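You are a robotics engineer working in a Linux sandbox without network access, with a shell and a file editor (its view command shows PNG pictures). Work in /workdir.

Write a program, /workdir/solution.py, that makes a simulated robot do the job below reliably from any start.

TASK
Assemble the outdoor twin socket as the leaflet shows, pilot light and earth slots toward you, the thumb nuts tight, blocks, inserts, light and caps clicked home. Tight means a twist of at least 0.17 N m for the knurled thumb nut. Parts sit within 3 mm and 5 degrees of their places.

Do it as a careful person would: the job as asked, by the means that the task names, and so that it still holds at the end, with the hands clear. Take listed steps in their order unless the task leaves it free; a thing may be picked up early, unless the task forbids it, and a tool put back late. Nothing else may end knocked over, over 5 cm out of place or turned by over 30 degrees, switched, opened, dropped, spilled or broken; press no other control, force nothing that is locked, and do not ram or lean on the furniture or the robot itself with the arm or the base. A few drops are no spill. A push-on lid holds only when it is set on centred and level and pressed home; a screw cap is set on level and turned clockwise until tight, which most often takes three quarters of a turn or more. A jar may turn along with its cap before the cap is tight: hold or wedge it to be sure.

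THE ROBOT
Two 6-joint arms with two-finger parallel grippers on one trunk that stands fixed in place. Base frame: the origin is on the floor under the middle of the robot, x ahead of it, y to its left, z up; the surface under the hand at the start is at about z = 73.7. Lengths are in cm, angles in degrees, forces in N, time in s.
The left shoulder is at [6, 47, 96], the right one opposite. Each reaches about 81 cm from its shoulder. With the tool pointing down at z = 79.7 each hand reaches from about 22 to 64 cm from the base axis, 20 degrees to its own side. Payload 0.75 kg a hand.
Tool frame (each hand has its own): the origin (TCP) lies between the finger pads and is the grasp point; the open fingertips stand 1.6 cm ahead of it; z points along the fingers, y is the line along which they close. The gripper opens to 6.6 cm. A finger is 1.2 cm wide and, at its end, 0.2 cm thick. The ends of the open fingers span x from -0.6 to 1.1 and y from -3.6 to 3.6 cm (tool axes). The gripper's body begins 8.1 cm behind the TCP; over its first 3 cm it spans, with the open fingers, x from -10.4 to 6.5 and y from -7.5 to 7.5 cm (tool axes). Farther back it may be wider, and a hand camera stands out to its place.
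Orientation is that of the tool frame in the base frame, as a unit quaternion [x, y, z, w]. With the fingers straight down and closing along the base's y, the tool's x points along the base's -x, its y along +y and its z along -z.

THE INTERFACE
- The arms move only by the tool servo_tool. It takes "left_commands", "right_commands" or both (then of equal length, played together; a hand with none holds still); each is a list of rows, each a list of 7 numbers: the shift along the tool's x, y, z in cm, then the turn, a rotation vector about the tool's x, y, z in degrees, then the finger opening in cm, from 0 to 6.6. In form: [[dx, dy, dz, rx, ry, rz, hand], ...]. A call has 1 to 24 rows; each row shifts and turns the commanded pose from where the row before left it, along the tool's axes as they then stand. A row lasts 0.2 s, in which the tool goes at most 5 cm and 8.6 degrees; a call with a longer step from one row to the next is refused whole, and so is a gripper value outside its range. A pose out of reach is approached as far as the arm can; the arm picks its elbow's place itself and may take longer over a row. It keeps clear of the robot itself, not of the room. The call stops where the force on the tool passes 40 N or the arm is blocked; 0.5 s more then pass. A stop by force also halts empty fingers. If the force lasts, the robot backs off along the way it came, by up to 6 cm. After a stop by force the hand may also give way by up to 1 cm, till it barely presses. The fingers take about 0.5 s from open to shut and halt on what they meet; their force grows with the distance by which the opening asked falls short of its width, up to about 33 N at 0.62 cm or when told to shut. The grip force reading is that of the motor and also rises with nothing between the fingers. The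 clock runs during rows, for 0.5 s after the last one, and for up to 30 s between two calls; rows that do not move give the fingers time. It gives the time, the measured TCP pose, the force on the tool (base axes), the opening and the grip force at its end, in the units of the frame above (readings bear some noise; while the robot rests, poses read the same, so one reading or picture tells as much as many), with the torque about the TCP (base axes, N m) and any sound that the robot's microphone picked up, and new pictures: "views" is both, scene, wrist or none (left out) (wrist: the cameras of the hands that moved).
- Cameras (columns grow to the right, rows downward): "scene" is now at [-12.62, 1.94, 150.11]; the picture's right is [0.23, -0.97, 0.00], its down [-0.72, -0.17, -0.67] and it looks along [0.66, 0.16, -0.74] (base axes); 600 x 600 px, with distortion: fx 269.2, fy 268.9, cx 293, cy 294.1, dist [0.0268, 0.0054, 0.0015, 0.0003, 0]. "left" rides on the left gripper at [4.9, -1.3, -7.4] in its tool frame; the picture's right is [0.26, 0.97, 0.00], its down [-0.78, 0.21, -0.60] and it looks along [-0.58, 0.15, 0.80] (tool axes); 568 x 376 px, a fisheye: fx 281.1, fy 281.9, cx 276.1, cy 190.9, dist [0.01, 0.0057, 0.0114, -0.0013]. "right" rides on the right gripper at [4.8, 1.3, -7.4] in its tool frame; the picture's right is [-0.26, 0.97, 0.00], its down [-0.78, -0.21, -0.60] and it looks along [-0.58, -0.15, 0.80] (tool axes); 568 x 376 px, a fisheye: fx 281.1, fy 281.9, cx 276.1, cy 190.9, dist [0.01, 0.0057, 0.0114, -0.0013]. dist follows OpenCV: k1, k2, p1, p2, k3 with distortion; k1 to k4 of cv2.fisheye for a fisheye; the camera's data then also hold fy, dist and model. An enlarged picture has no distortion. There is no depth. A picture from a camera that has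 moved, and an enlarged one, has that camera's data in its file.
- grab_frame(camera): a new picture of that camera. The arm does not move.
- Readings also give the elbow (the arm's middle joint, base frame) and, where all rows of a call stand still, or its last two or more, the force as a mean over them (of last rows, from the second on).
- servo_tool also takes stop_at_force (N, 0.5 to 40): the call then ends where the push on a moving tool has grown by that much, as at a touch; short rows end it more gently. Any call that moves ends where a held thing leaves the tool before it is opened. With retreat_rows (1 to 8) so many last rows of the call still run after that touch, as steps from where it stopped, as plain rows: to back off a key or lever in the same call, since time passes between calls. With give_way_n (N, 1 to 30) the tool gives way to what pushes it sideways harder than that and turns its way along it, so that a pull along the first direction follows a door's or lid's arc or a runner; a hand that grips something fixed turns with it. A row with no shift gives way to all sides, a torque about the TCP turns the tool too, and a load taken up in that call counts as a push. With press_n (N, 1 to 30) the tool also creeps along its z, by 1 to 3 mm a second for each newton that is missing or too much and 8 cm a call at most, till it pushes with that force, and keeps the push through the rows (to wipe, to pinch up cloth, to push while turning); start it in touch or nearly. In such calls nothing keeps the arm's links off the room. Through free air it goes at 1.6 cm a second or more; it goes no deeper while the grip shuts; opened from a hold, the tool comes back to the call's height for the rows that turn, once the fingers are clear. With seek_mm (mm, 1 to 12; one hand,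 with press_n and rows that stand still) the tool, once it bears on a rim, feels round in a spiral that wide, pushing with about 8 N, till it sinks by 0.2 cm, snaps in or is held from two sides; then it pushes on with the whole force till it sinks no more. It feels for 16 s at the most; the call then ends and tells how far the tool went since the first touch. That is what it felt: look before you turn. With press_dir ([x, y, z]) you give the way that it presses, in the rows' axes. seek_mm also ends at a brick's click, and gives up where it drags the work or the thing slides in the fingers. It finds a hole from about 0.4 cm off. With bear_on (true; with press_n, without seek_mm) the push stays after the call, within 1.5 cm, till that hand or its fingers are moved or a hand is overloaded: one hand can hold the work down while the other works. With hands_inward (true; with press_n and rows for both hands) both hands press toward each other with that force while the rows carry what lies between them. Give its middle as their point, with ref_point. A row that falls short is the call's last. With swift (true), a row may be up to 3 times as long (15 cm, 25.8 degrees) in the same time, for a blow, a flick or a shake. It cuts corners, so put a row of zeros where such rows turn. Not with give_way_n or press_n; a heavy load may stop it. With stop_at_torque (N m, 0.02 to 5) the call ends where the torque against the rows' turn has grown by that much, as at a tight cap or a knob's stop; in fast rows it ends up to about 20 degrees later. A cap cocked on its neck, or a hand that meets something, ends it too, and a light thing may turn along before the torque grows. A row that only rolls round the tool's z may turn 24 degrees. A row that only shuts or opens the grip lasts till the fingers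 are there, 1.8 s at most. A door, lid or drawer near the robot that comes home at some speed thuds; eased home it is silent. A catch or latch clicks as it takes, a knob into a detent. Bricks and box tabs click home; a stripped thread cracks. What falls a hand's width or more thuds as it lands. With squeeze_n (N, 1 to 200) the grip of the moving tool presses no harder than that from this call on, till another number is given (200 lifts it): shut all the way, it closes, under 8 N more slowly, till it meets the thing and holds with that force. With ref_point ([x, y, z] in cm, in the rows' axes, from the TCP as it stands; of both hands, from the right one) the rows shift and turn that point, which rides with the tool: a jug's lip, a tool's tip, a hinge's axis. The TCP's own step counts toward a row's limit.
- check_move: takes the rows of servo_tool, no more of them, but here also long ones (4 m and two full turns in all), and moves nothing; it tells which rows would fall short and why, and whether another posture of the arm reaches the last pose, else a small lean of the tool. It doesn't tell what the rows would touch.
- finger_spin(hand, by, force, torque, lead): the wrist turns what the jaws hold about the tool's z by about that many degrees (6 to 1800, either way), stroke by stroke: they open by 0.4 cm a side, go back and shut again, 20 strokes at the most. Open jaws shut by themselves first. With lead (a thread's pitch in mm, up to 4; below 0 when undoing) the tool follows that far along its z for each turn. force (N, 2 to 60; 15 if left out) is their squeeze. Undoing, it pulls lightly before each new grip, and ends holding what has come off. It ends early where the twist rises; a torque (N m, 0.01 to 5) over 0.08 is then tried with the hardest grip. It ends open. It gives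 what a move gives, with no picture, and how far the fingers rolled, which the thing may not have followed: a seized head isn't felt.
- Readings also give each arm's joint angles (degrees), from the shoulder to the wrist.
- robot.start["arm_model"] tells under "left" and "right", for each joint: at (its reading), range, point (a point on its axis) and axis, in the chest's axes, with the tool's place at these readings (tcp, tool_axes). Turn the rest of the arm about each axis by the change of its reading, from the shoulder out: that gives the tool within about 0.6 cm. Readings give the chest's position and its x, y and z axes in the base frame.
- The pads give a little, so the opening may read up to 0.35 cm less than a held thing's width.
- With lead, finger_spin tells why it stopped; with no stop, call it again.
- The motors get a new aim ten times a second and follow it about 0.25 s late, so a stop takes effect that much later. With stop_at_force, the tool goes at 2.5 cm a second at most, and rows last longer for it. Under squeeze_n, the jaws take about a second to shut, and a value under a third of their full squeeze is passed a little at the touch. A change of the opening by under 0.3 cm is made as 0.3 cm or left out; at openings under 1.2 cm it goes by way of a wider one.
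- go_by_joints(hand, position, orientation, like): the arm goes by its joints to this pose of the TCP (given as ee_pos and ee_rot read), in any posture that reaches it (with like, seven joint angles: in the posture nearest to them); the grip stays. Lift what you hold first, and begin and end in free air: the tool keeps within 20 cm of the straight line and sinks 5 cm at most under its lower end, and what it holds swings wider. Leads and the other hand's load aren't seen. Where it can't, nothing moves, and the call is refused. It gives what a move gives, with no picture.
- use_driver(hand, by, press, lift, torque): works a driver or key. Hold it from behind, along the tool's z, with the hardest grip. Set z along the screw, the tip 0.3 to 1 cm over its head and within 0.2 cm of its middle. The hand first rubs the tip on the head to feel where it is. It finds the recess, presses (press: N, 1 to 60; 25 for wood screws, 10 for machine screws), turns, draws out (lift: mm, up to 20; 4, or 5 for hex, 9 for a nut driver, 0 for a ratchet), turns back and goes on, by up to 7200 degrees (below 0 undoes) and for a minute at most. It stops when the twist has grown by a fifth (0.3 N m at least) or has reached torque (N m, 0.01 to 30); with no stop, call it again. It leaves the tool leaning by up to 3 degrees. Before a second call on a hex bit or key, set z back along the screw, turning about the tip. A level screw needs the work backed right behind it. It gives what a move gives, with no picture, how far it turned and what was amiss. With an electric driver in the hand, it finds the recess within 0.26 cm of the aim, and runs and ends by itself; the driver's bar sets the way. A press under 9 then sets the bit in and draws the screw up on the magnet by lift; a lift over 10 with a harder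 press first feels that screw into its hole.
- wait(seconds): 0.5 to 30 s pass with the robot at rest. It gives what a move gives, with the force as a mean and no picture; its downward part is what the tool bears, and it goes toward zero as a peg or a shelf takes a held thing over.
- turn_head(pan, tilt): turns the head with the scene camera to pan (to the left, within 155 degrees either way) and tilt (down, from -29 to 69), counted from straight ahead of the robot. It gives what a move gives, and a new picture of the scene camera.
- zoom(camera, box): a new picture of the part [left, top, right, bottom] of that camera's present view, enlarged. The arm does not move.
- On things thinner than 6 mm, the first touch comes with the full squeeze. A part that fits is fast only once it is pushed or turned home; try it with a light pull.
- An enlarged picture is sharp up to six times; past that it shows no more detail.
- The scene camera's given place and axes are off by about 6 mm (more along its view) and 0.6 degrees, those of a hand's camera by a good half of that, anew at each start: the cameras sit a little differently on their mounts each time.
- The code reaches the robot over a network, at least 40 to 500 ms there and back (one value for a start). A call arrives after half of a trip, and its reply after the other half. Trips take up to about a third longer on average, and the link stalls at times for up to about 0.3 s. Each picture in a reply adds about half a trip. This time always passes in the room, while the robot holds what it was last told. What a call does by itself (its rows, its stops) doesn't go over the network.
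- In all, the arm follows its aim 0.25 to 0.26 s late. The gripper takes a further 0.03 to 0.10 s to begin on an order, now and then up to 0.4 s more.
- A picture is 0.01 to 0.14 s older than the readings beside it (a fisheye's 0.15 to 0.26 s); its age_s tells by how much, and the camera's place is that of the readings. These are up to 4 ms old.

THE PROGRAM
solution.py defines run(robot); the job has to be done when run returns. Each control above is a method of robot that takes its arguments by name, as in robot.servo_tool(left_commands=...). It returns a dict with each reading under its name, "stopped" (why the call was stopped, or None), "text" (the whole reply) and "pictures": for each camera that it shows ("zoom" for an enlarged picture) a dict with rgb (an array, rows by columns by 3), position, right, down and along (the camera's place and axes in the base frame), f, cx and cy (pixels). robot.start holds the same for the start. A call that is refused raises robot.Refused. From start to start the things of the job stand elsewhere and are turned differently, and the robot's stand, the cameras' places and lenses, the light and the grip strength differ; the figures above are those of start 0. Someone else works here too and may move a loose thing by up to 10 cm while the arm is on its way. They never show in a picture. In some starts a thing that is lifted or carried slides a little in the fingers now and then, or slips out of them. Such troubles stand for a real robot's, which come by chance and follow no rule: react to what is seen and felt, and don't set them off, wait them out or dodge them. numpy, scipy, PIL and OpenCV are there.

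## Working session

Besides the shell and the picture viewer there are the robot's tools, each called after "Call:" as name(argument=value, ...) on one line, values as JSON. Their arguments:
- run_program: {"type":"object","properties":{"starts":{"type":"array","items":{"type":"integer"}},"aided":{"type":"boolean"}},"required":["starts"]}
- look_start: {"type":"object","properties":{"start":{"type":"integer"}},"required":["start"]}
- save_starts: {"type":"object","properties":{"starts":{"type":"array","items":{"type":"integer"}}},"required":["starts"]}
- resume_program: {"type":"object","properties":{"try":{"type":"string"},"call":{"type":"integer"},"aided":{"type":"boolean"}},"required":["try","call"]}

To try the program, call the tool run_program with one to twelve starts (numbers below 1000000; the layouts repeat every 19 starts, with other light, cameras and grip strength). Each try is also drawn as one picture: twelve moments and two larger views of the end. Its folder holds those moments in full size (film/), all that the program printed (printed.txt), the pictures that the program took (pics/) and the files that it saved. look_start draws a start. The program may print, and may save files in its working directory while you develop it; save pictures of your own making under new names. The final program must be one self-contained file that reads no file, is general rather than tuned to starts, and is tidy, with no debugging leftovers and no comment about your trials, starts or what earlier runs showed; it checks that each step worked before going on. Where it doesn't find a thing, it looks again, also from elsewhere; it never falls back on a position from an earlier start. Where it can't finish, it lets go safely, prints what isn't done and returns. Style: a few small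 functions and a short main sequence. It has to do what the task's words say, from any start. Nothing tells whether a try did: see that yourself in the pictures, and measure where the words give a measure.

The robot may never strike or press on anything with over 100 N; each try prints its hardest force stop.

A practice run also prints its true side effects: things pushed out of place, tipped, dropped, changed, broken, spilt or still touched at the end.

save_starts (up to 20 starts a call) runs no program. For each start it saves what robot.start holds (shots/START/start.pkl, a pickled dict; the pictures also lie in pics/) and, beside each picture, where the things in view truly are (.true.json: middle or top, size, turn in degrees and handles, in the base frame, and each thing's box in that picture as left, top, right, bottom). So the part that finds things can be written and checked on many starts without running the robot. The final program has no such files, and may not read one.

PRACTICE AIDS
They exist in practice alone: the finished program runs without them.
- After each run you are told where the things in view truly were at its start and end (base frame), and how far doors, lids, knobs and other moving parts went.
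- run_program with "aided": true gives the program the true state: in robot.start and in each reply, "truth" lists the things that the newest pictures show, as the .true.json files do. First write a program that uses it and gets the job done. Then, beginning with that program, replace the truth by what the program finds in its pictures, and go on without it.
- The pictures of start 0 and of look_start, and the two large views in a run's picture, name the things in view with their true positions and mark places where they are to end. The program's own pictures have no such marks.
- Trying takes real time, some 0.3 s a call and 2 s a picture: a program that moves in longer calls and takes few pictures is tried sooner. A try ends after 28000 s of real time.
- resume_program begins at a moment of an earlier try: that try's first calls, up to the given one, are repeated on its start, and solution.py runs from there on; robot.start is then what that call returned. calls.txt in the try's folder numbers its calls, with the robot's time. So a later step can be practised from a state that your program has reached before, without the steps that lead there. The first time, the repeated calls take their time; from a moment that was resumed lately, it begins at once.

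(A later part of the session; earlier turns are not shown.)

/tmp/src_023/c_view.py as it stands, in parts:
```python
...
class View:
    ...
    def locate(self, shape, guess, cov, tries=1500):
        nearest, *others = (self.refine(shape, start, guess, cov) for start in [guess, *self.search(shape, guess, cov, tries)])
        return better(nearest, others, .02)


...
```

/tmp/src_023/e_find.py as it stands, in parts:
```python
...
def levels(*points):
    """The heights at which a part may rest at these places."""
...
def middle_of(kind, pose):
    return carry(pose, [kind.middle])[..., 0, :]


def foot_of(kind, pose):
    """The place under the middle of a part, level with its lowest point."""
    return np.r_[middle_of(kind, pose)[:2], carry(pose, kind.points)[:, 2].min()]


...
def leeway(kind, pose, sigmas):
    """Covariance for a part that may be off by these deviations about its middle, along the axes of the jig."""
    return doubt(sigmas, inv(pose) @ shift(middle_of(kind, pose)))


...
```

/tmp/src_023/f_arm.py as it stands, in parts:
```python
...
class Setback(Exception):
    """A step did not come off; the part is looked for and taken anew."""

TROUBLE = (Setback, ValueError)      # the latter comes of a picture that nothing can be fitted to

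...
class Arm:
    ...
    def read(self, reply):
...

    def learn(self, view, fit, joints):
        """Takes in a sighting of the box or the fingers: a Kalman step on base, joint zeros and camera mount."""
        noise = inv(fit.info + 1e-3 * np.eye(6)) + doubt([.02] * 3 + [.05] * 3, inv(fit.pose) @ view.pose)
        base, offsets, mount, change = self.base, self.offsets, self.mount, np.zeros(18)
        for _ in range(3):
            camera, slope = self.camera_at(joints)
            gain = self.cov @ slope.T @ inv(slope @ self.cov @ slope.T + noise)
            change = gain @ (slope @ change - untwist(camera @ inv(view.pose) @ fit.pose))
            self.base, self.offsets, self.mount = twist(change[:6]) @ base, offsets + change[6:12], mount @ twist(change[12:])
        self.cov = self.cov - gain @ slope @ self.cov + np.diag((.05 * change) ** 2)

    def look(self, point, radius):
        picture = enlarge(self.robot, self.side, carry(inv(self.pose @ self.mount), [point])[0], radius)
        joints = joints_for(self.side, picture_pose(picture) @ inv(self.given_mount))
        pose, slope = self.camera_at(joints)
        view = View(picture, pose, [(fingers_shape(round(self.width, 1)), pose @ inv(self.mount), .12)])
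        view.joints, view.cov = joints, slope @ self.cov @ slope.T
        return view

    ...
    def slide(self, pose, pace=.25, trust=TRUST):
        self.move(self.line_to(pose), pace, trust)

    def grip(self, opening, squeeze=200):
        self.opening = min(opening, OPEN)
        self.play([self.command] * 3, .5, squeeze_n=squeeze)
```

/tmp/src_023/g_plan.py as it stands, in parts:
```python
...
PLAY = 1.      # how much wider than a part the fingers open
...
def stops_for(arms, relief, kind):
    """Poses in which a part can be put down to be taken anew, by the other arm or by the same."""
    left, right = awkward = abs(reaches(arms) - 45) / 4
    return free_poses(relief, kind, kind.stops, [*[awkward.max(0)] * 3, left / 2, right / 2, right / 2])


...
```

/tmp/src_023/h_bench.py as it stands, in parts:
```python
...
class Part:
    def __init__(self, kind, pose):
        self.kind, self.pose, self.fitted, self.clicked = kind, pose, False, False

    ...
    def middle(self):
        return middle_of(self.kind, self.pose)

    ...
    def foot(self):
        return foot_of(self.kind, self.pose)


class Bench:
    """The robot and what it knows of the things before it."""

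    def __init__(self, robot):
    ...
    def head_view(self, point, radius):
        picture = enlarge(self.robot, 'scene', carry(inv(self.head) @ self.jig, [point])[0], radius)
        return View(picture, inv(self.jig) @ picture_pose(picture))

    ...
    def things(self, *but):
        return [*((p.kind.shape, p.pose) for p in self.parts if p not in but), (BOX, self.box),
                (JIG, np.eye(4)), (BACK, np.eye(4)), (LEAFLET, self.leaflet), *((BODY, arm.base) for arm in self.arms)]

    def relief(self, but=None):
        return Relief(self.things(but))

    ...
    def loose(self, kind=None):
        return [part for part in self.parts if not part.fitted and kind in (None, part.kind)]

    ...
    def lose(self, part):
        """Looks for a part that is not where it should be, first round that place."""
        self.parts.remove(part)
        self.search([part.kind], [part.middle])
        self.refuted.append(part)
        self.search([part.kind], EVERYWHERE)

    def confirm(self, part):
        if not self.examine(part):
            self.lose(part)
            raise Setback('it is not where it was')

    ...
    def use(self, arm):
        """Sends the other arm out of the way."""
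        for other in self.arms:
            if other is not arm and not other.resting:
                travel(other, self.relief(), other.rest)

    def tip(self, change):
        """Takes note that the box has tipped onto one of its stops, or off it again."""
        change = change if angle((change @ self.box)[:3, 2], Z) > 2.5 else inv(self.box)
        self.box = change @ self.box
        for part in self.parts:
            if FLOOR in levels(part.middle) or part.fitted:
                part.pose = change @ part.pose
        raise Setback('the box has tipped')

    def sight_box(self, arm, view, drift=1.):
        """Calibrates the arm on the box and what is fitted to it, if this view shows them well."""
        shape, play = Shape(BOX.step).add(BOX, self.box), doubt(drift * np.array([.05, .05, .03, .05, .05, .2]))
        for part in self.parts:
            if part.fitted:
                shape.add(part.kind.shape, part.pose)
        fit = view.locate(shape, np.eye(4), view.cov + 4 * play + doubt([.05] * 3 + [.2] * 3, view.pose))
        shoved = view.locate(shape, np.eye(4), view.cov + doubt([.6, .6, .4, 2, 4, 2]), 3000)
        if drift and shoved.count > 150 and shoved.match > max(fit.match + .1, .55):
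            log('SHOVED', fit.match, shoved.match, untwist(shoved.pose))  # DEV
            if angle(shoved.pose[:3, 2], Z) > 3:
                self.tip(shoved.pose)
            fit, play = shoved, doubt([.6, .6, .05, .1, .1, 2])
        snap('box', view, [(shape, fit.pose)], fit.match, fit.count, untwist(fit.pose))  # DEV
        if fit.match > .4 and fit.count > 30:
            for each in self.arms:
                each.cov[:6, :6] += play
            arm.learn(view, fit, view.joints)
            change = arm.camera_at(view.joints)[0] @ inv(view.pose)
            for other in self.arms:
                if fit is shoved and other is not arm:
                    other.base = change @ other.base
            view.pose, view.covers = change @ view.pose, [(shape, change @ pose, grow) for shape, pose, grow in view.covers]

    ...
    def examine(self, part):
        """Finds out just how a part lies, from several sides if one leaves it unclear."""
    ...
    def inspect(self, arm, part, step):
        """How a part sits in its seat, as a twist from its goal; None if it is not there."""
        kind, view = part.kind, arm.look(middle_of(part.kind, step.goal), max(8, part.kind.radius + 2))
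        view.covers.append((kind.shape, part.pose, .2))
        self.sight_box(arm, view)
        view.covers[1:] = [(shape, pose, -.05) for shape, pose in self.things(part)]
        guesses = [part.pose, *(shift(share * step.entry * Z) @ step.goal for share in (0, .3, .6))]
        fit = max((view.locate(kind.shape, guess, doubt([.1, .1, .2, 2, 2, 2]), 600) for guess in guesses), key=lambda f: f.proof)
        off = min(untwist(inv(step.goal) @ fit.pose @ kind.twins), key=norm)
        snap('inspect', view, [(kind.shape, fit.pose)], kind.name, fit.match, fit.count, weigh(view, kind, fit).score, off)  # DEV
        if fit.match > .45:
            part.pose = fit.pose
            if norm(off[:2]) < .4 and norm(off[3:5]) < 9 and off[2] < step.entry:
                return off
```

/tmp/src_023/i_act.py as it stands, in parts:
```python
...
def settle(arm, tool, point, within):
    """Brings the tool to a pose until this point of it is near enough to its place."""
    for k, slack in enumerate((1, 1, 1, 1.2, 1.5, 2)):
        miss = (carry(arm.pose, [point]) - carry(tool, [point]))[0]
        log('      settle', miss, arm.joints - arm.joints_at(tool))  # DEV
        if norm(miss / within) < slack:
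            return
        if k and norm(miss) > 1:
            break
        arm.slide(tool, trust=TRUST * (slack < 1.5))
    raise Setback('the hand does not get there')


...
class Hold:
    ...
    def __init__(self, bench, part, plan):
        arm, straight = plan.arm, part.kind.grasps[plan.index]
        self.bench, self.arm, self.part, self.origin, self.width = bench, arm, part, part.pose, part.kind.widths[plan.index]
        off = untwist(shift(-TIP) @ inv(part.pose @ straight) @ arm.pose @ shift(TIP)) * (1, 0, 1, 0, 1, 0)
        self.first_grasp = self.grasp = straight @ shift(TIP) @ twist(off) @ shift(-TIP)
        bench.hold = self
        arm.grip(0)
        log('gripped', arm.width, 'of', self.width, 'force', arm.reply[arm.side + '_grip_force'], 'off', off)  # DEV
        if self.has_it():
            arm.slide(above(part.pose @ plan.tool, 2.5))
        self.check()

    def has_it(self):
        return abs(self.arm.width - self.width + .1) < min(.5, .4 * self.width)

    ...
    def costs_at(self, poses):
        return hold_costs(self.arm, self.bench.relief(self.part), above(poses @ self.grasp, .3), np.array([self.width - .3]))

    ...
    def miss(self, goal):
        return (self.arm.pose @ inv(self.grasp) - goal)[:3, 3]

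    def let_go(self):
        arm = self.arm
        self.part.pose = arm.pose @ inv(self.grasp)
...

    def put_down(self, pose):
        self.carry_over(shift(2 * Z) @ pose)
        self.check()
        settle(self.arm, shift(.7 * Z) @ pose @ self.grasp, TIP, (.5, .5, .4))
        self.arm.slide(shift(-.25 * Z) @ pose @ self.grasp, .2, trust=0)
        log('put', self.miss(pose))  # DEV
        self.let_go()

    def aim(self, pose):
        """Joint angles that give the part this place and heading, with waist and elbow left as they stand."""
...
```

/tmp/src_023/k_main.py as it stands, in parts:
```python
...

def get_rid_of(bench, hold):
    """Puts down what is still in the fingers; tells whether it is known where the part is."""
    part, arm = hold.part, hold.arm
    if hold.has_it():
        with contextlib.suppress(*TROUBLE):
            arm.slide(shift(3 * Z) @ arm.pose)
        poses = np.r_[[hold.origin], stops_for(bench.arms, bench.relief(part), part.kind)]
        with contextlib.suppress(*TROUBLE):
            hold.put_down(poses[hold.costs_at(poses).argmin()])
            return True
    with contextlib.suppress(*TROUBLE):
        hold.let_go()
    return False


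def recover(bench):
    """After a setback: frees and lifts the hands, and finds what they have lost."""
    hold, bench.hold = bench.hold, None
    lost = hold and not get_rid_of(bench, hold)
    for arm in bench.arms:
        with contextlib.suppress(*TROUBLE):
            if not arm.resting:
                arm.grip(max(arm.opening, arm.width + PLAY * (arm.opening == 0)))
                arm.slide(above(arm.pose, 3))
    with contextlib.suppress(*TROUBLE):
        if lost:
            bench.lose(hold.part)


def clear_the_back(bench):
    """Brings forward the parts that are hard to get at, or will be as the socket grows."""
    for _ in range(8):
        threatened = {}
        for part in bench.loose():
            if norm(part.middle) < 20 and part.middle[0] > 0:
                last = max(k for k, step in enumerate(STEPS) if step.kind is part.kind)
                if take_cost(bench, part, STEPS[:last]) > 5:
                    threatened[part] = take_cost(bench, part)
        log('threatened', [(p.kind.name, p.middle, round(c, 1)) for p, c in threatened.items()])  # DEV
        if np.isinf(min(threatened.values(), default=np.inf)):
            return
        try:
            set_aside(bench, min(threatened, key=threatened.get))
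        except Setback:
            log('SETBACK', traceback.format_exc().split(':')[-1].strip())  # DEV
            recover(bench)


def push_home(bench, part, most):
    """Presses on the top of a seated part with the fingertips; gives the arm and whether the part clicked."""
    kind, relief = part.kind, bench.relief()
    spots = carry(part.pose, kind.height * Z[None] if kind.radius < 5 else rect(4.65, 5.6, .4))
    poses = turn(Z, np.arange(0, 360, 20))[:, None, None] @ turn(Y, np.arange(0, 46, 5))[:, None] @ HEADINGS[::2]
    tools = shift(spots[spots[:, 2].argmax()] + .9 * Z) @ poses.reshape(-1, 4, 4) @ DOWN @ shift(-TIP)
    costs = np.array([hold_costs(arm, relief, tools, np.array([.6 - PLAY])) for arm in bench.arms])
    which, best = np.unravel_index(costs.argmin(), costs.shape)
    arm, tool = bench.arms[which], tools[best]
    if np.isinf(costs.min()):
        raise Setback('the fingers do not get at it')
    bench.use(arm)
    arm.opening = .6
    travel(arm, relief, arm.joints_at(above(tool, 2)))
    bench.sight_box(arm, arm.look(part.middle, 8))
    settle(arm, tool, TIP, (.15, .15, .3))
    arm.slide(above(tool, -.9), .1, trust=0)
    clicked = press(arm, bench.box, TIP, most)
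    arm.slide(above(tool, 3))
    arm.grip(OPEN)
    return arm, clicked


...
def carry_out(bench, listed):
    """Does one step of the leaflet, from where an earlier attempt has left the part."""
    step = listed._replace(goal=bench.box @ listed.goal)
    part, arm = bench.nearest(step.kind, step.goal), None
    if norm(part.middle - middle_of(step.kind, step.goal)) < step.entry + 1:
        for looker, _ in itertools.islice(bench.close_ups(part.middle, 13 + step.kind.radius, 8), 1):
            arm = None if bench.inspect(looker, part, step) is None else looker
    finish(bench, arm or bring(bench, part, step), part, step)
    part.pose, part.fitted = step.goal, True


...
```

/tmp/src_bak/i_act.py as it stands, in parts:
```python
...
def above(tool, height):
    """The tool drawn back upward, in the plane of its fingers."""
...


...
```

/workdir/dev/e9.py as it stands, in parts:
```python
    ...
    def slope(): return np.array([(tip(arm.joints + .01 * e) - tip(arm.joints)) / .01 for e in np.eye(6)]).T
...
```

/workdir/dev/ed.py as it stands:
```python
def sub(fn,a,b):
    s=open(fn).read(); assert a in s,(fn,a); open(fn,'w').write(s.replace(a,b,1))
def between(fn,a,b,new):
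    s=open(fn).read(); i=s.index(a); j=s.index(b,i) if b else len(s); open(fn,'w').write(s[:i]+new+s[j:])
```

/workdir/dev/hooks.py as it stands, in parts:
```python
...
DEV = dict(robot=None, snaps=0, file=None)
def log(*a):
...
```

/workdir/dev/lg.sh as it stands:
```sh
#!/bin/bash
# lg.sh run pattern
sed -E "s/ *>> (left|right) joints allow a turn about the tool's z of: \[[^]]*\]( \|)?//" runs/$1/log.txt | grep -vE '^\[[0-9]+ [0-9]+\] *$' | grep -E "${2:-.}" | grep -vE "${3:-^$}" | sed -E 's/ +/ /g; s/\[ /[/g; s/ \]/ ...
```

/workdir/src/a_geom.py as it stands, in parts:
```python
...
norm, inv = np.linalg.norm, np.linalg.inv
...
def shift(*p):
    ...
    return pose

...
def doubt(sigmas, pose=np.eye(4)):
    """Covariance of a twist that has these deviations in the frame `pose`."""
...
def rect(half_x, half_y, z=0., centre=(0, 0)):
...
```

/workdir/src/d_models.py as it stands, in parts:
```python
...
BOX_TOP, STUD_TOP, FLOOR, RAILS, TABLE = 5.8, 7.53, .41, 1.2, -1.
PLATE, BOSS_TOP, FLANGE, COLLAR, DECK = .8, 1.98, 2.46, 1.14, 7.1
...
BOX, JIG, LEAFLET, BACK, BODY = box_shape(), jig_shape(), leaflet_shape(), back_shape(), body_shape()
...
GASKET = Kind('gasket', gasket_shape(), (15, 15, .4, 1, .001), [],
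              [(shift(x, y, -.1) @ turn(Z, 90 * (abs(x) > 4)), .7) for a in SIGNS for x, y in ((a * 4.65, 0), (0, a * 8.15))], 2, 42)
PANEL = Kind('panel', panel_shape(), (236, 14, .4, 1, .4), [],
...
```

```bash
cd /workdir; cat > /tmp/ed2.py <<'EOF'
exec(open('/workdir/dev/ed.py').read())
sub('src/d_models.py',"(shift(x, y, -.1) @ turn","(shift(x, y, -.05) @ turn")
f='src/f_arm.py'
sub(f,'''TROUBLE = (Setback''','''class Blocked(Setback):
    """The hand has met something that was not known to be there."""


TROUBLE = (Setback''')
sub(f,'''    def learn(self, view, fit, joints):
        """Takes in a sighting of the box or the fingers: a Kalman step on base, joint zeros and camera mount."""
        noise = inv(fit.info + 1e-3 * np.eye(6)) + doubt([.02] * 3 + [.05] * 3, inv(fit.pose) @ view.pose)
''','''    def learn(self, view, fit, joints, sag=0.):
        """Takes in a sighting of the box or the fingers: a Kalman step on base, joint zeros and camera mount.

        A tilt of about `sag` degrees round the point in view is put down to the posture."""
        noise = (inv(fit.info + 1e-3 * np.eye(6)) + doubt([.02] * 3 + [.05] * 3, inv(fit.pose) @ view.pose)
                 + doubt([0, 0, 0, sag, sag, 0], inv(fit.pose) @ shift(view.point)))
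''')
sub(f,"view.joints, view.cov = joints, slope @ self.cov @ slope.T","view.point, view.joints, view.cov = point, joints, slope @ self.cov @ slope.T")
f='src/h_bench.py'
sub(f,"self.kind, self.pose, self.fitted, self.clicked = kind, pose, False, False","self.kind, self.pose = kind, pose\n        self.fitted = self.clicked = self.dropped = False")
sub(f,'''        return foot_of(self.kind, self.pose)
''','''        return foot_of(self.kind, self.pose)

    @property
    def at_box(self):
        return (abs(self.middle[:2]) < (5.4, 9)).all()
''')
sub(f,"if FLOOR in levels(part.middle) or part.fitted:","if part.at_box or part.fitted:")
sub(f,"doubt(drift * np.array([.05, .05, .03, .05, .05, .2]))","doubt(drift * np.array([.06, .06, .04, 0, 0, .2]))")
sub(f,"view.cov + 4 * play + doubt([.05] * 3 + [.2] * 3, view.pose))","view.cov + 4 * play + doubt([.05] * 3 + [.25] * 3, view.pose))")
sub(f,"doubt([.6, .6, .05, .1, .1, 2])","doubt([.6, .6, .05, 0, 0, 2])")
sub(f,"arm.learn(view, fit, view.joints)","arm.learn(view, fit, view.joints, .4 * drift)")
sub(f,'''    def confirm(self, part):
        if not self.examine(part):''','''    def seems_gone(self, part):
        view = self.head_view(part.middle, 15)
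        view.covers = [(shape, pose, .1) for shape, pose in self.things(part) if shape is not JIG]
        fit = view.locate(part.kind.shape, part.pose, leeway(part.kind, part.pose, (.5, .5, .1, .5, .5, 3)), 600)
        return fit.count > 30 and fit.match < .45

    def take_stock(self):
        """Checks from the head that the loose parts lie where they did, and looks for those that do not."""
        self.use(None)
        for part in [part for part in self.loose() if not part.at_box and (part.dropped or self.seems_gone(part))]:
            log('GONE', part.kind.name, part.middle, part.dropped)  # DEV
            self.lose(part)

    def confirm(self, part):
        if part.dropped or not self.examine(part):''')
sub(f,'''        if fit.match > .45:
            part.pose = fit.pose
''','''        if fit.match > .45:
            part.pose, part.dropped = fit.pose, False
''')
f='src/i_act.py'
sub(f,"raise Setback('the hand does not get there')","raise Blocked('the hand does not get there')")
sub(f,'''        bench.hold = self
''','''        bench.hold, self.spots = self, []      # where the hand has tried to put it down
''')
sub(f,'''    def put_down(self, pose):
''','''    def put_down(self, pose):
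        self.spots.append(pose)
''')
sub(f,'''        log('put', self.miss(pose))  # DEV
''','''        log('put', self.miss(pose))  # DEV
        if self.miss(pose)[2] > .6:
            raise Blocked('something lies in the way')
''')
f='src/k_main.py'
between(f,"def get_rid_of","def clear_the_back",'''def get_rid_of(bench, hold):
    """Puts down what is still in the fingers, if it can where it lay before; tells whether that came off."""
    part, arm = hold.part, hold.arm
    with contextlib.suppress(*TROUBLE):
        poses = np.r_[[hold.origin], stops_for(bench.arms, bench.relief(part), part.kind)]
        for _ in range(3 * hold.has_it()):
            costs = hold.costs_at(poses) + sum(20 * (norm((poses - spot)[:, :2, 3], axis=1) < 6) for spot in hold.spots)
            costs[0] -= 3
            with contextlib.suppress(Blocked):
                arm.slide(shift(3 * Z) @ arm.pose)
                hold.put_down(poses[costs.argmin()])
                return True
    with contextlib.suppress(*TROUBLE):
        hold.let_go()
    return False


def recover(bench):
    """After a setback: frees and lifts the hands, and sees what has moved."""
    if bench.hold:
        part = bench.hold.part
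        part.dropped, bench.hold = not get_rid_of(bench, bench.hold), None
    for arm in bench.arms:
        with contextlib.suppress(*TROUBLE):
            if not arm.resting:
                arm.grip(max(arm.opening, arm.width + PLAY * (arm.opening == 0)))
                arm.slide(above(arm.pose, 3))
    with contextlib.suppress(*TROUBLE):
        bench.take_stock()


''')
sub(f,"rect(4.65, 5.6, .4)","rect(4.65, 5.6, min(kind.height, PLATE))")
sub(f,"if norm(part.middle - middle_of(step.kind, step.goal)) < step.entry + 1:","if part.at_box:")
EOF
python /tmp/ed2.py; cat runs/023_start61/pics/015_zoom.json; echo; dev/lg.sh 023_start61 'SHOVED|SETBACK|CHECKP|calibrated'; for r in 20 41 24 25 70; do dev/lg.sh 023_start$r 'SHOVED|SETBACK'; echo; done
```

```text
{"position": [-12.83, 0.01, 149.49], "right": [0.0006, -1.0, 0.0], "down": [-0.7882, -0.0005, -0.6154], "along": [0.6154, 0.0004, -0.7882], "f": 1552.3, "cx": 923.5, "cy": 169.4, "age_s": 0.116}
[38 83] calibrated left [48.45 6.61 74.44 0.04 -0.02 6.1] [0.41 0.01 -0.24 0.97 2.06 -0.01] [0.02 0.16 -0.37 -0.01 -0.09 0.19]
[59 127] calibrated right [47.23 6.79 74.32 0.03 0.1 5.97] [-0.31 -0.3 0.37 3.47 1.13 1.72] [-0.15 0.38 0.02 -0.38 -0.16 -0.21]
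[86 197] CHECKPOINT 0 blue block cpu 70
[140 294] CHECKPOINT 1 red block cpu 78
[194 393] CHECKPOINT 2 green block cpu 86
[267 511] CHECKPOINT 3 grommet cpu 98
[295 549] CHECKPOINT 4 grommet cpu 103
[325 608] CHECKPOINT 5 gasket cpu 108
[351 655] CHECKPOINT 6 panel cpu 115
[376 692] CHECKPOINT 7 nut cpu 120
[481 935] CHECKPOINT 8 nut cpu 135
[683 1281] CHECKPOINT 9 nut cpu 166
[687 1287] SETBACK no grasp takes it to its place 
[795 1525] CHECKPOINT 10 nut cpu 195
[800 1538] SETBACK no grasp takes it to its place 
[805 1557] SETBACK no grasp takes it to its place 
[810 1576] SETBACK no grasp takes it to its place 
[815 1594] SETBACK no grasp takes it to its place 
[820 1613] SETBACK no grasp takes it to its place 
[825 1630] SETBACK no grasp takes it to its place 
[830 1648] SETBACK no grasp takes it to its place 
[835 1666] SETBACK no grasp takes it to its place 
[840 1685] SETBACK no grasp takes it to its place 
[844 1702] SETBACK no grasp takes it to its place 
[311 627] SETBACK it does not go in 
[740 1546] SETBACK the hand does not get there 
[766 1615] SHOVED 0.66 0.79 [-0.18 0.04 -0.07 0.89 1.36 0.26]
[843 1808] SHOVED 0.68 0.79 [0. 0.26 0.11 1.82 -0.33 0.17]
[993 2119] SETBACK it is not in the fingers 

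[131 296] SETBACK it is not where it was 
[664 1297] SETBACK it is not in its seat 

[77 160] SETBACK the hand does not get there
[311 536] SETBACK no grasp takes it to its place 
[318 546] SETBACK no grasp takes it to its place 
[322 553] SETBACK no grasp takes it to its place 
[916 1612] SHOVED 0.67 0.78 [0.11 0.13 0.17 1.24 -1.92 -0.01]


[177 363] SETBACK the hand does not get there 
[202 405] SETBACK the hand does not get there 
[217 432] SETBACK the hand does not get there 
[231 458] SETBACK it is not where it was 
[237 470] SETBACK no grasp takes it to its place 
[259 506] SETBACK the hand does not get there 
[282 545] SETBACK it is not where it was 
[293 565] SETBACK it is not where it was 
[314 601] SETBACK the hand does not get there 
[331 630] SETBACK it is not where it was 
```

```bash
cd /workdir; python - <<'EOF'
exec(open('/workdir/dev/ed.py').read())
f='src/h_bench.py'
sub(f,'''    def seems_gone(self, part):
''','''    def seems_gone(self, part):
        self.use(None)
''')
sub(f,'''those that do not."""
        self.use(None)
''','''those that do not."""
''')
EOF
for r in 61 20 41; do grep -c zoom runs/023_start$r/calls.txt; ls runs/023_start$r/pics/*zoom.json | wc -l; ls runs/023_start$r/pics | tail -2; done; dev/lg.sh 023_start61 '#' | awk -F'[][ ]' '$2>=20 && $2<=30 || $2>=345 && $2<=410'
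```

```text
172
172
903_zoom.json
903_zoom.png
224
224
999_zoom.json
999_zoom.png
232
232
998_zoom.json
998_zoom.png
[22 52] #001_fingers 0.81 [-0.1 0.02 0.41 -0.07 -0.04 -0.33]
[22 52] #002_box 0.90 437 [-0.03 -2.14 0.02 -2. -0.37 -0.41]
[25 58] #003_fingers 0.82 [0.01 0. -0. -0.04 -0.01 0.01]
[25 58] #004_box 0.86 458 [0.12 0.27 -0.01 0.34 0.13 0.57]
[28 63] #005_fingers 0.87 [-0. -0. 0. -0.02 0.01 -0.05]
[28 63] #006_box 0.88 328 [-0.07 -0.02 0. -0.08 0.1 -0.06]
[351 655] #098_box 0.60 744 [-0.01 -0.01 0.04 0.01 -0.02 -0.01]
[351 655] #099_inspect gasket 0.83 386 0.47 [0.05 -0.04 0.05 0.06 0.01 0.12]
[353 660] #100_examine panel tilt 0 [0.54 0.85 0.48 0.8 -0.01 0.28]
[355 666] #101_pick 0.83 397 [0.04 0. 0.06 0.02 0.13 0.05]
[361 673] #102_held 0.78 [-0.08 -0.02 -0.1 -0.17 -0.46 -0.07] n 339 w 4.90 
[365 680] #103_held 0.78 [-0. -0. 0.01 0.21 0.2 0.06] n 339 w 4.90 
[365 680] #104_box 0.00 0 [0. 0. 0. 0. 0. 0.]
[368 683] #105_held 0.77 [-0.01 -0.01 -0.01 -0.38 -0.73 -0.04] n 341 w 4.90 
[368 683] #106_box 0.00 0 [0. 0. 0. 0. 0. 0.]
[376 692] #107_box 0.76 51 [-0.03 0.05 0. 0.04 0.02 -0.09]
[376 692] #108_inspect panel 0.83 407 0.46 [0.01 -0.01 0.08 -0.09 -0.03 0.5]
[382 709] #109_examine nut tilt 0 [0.41 0.76 0.2 0.47 0.18 0.58]
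[388 728] #110_pick 0.74 79 [-0. -0. -0.21 0. 0.01 -0.]
[393 734] #111_held 0.77 [0.08 -0.02 -0.12 -0.37 -0.52 -0.32] n 77 w 2.04 
[398 749] #112_held 0.76 [0.01 0. -0.03 -0.15 -0.42 -0.13] n 77 w 2.04 
[410 776] #113_examine nut tilt 0 [0.42 0.77 0.2 0.46 0.2 0.57]
```

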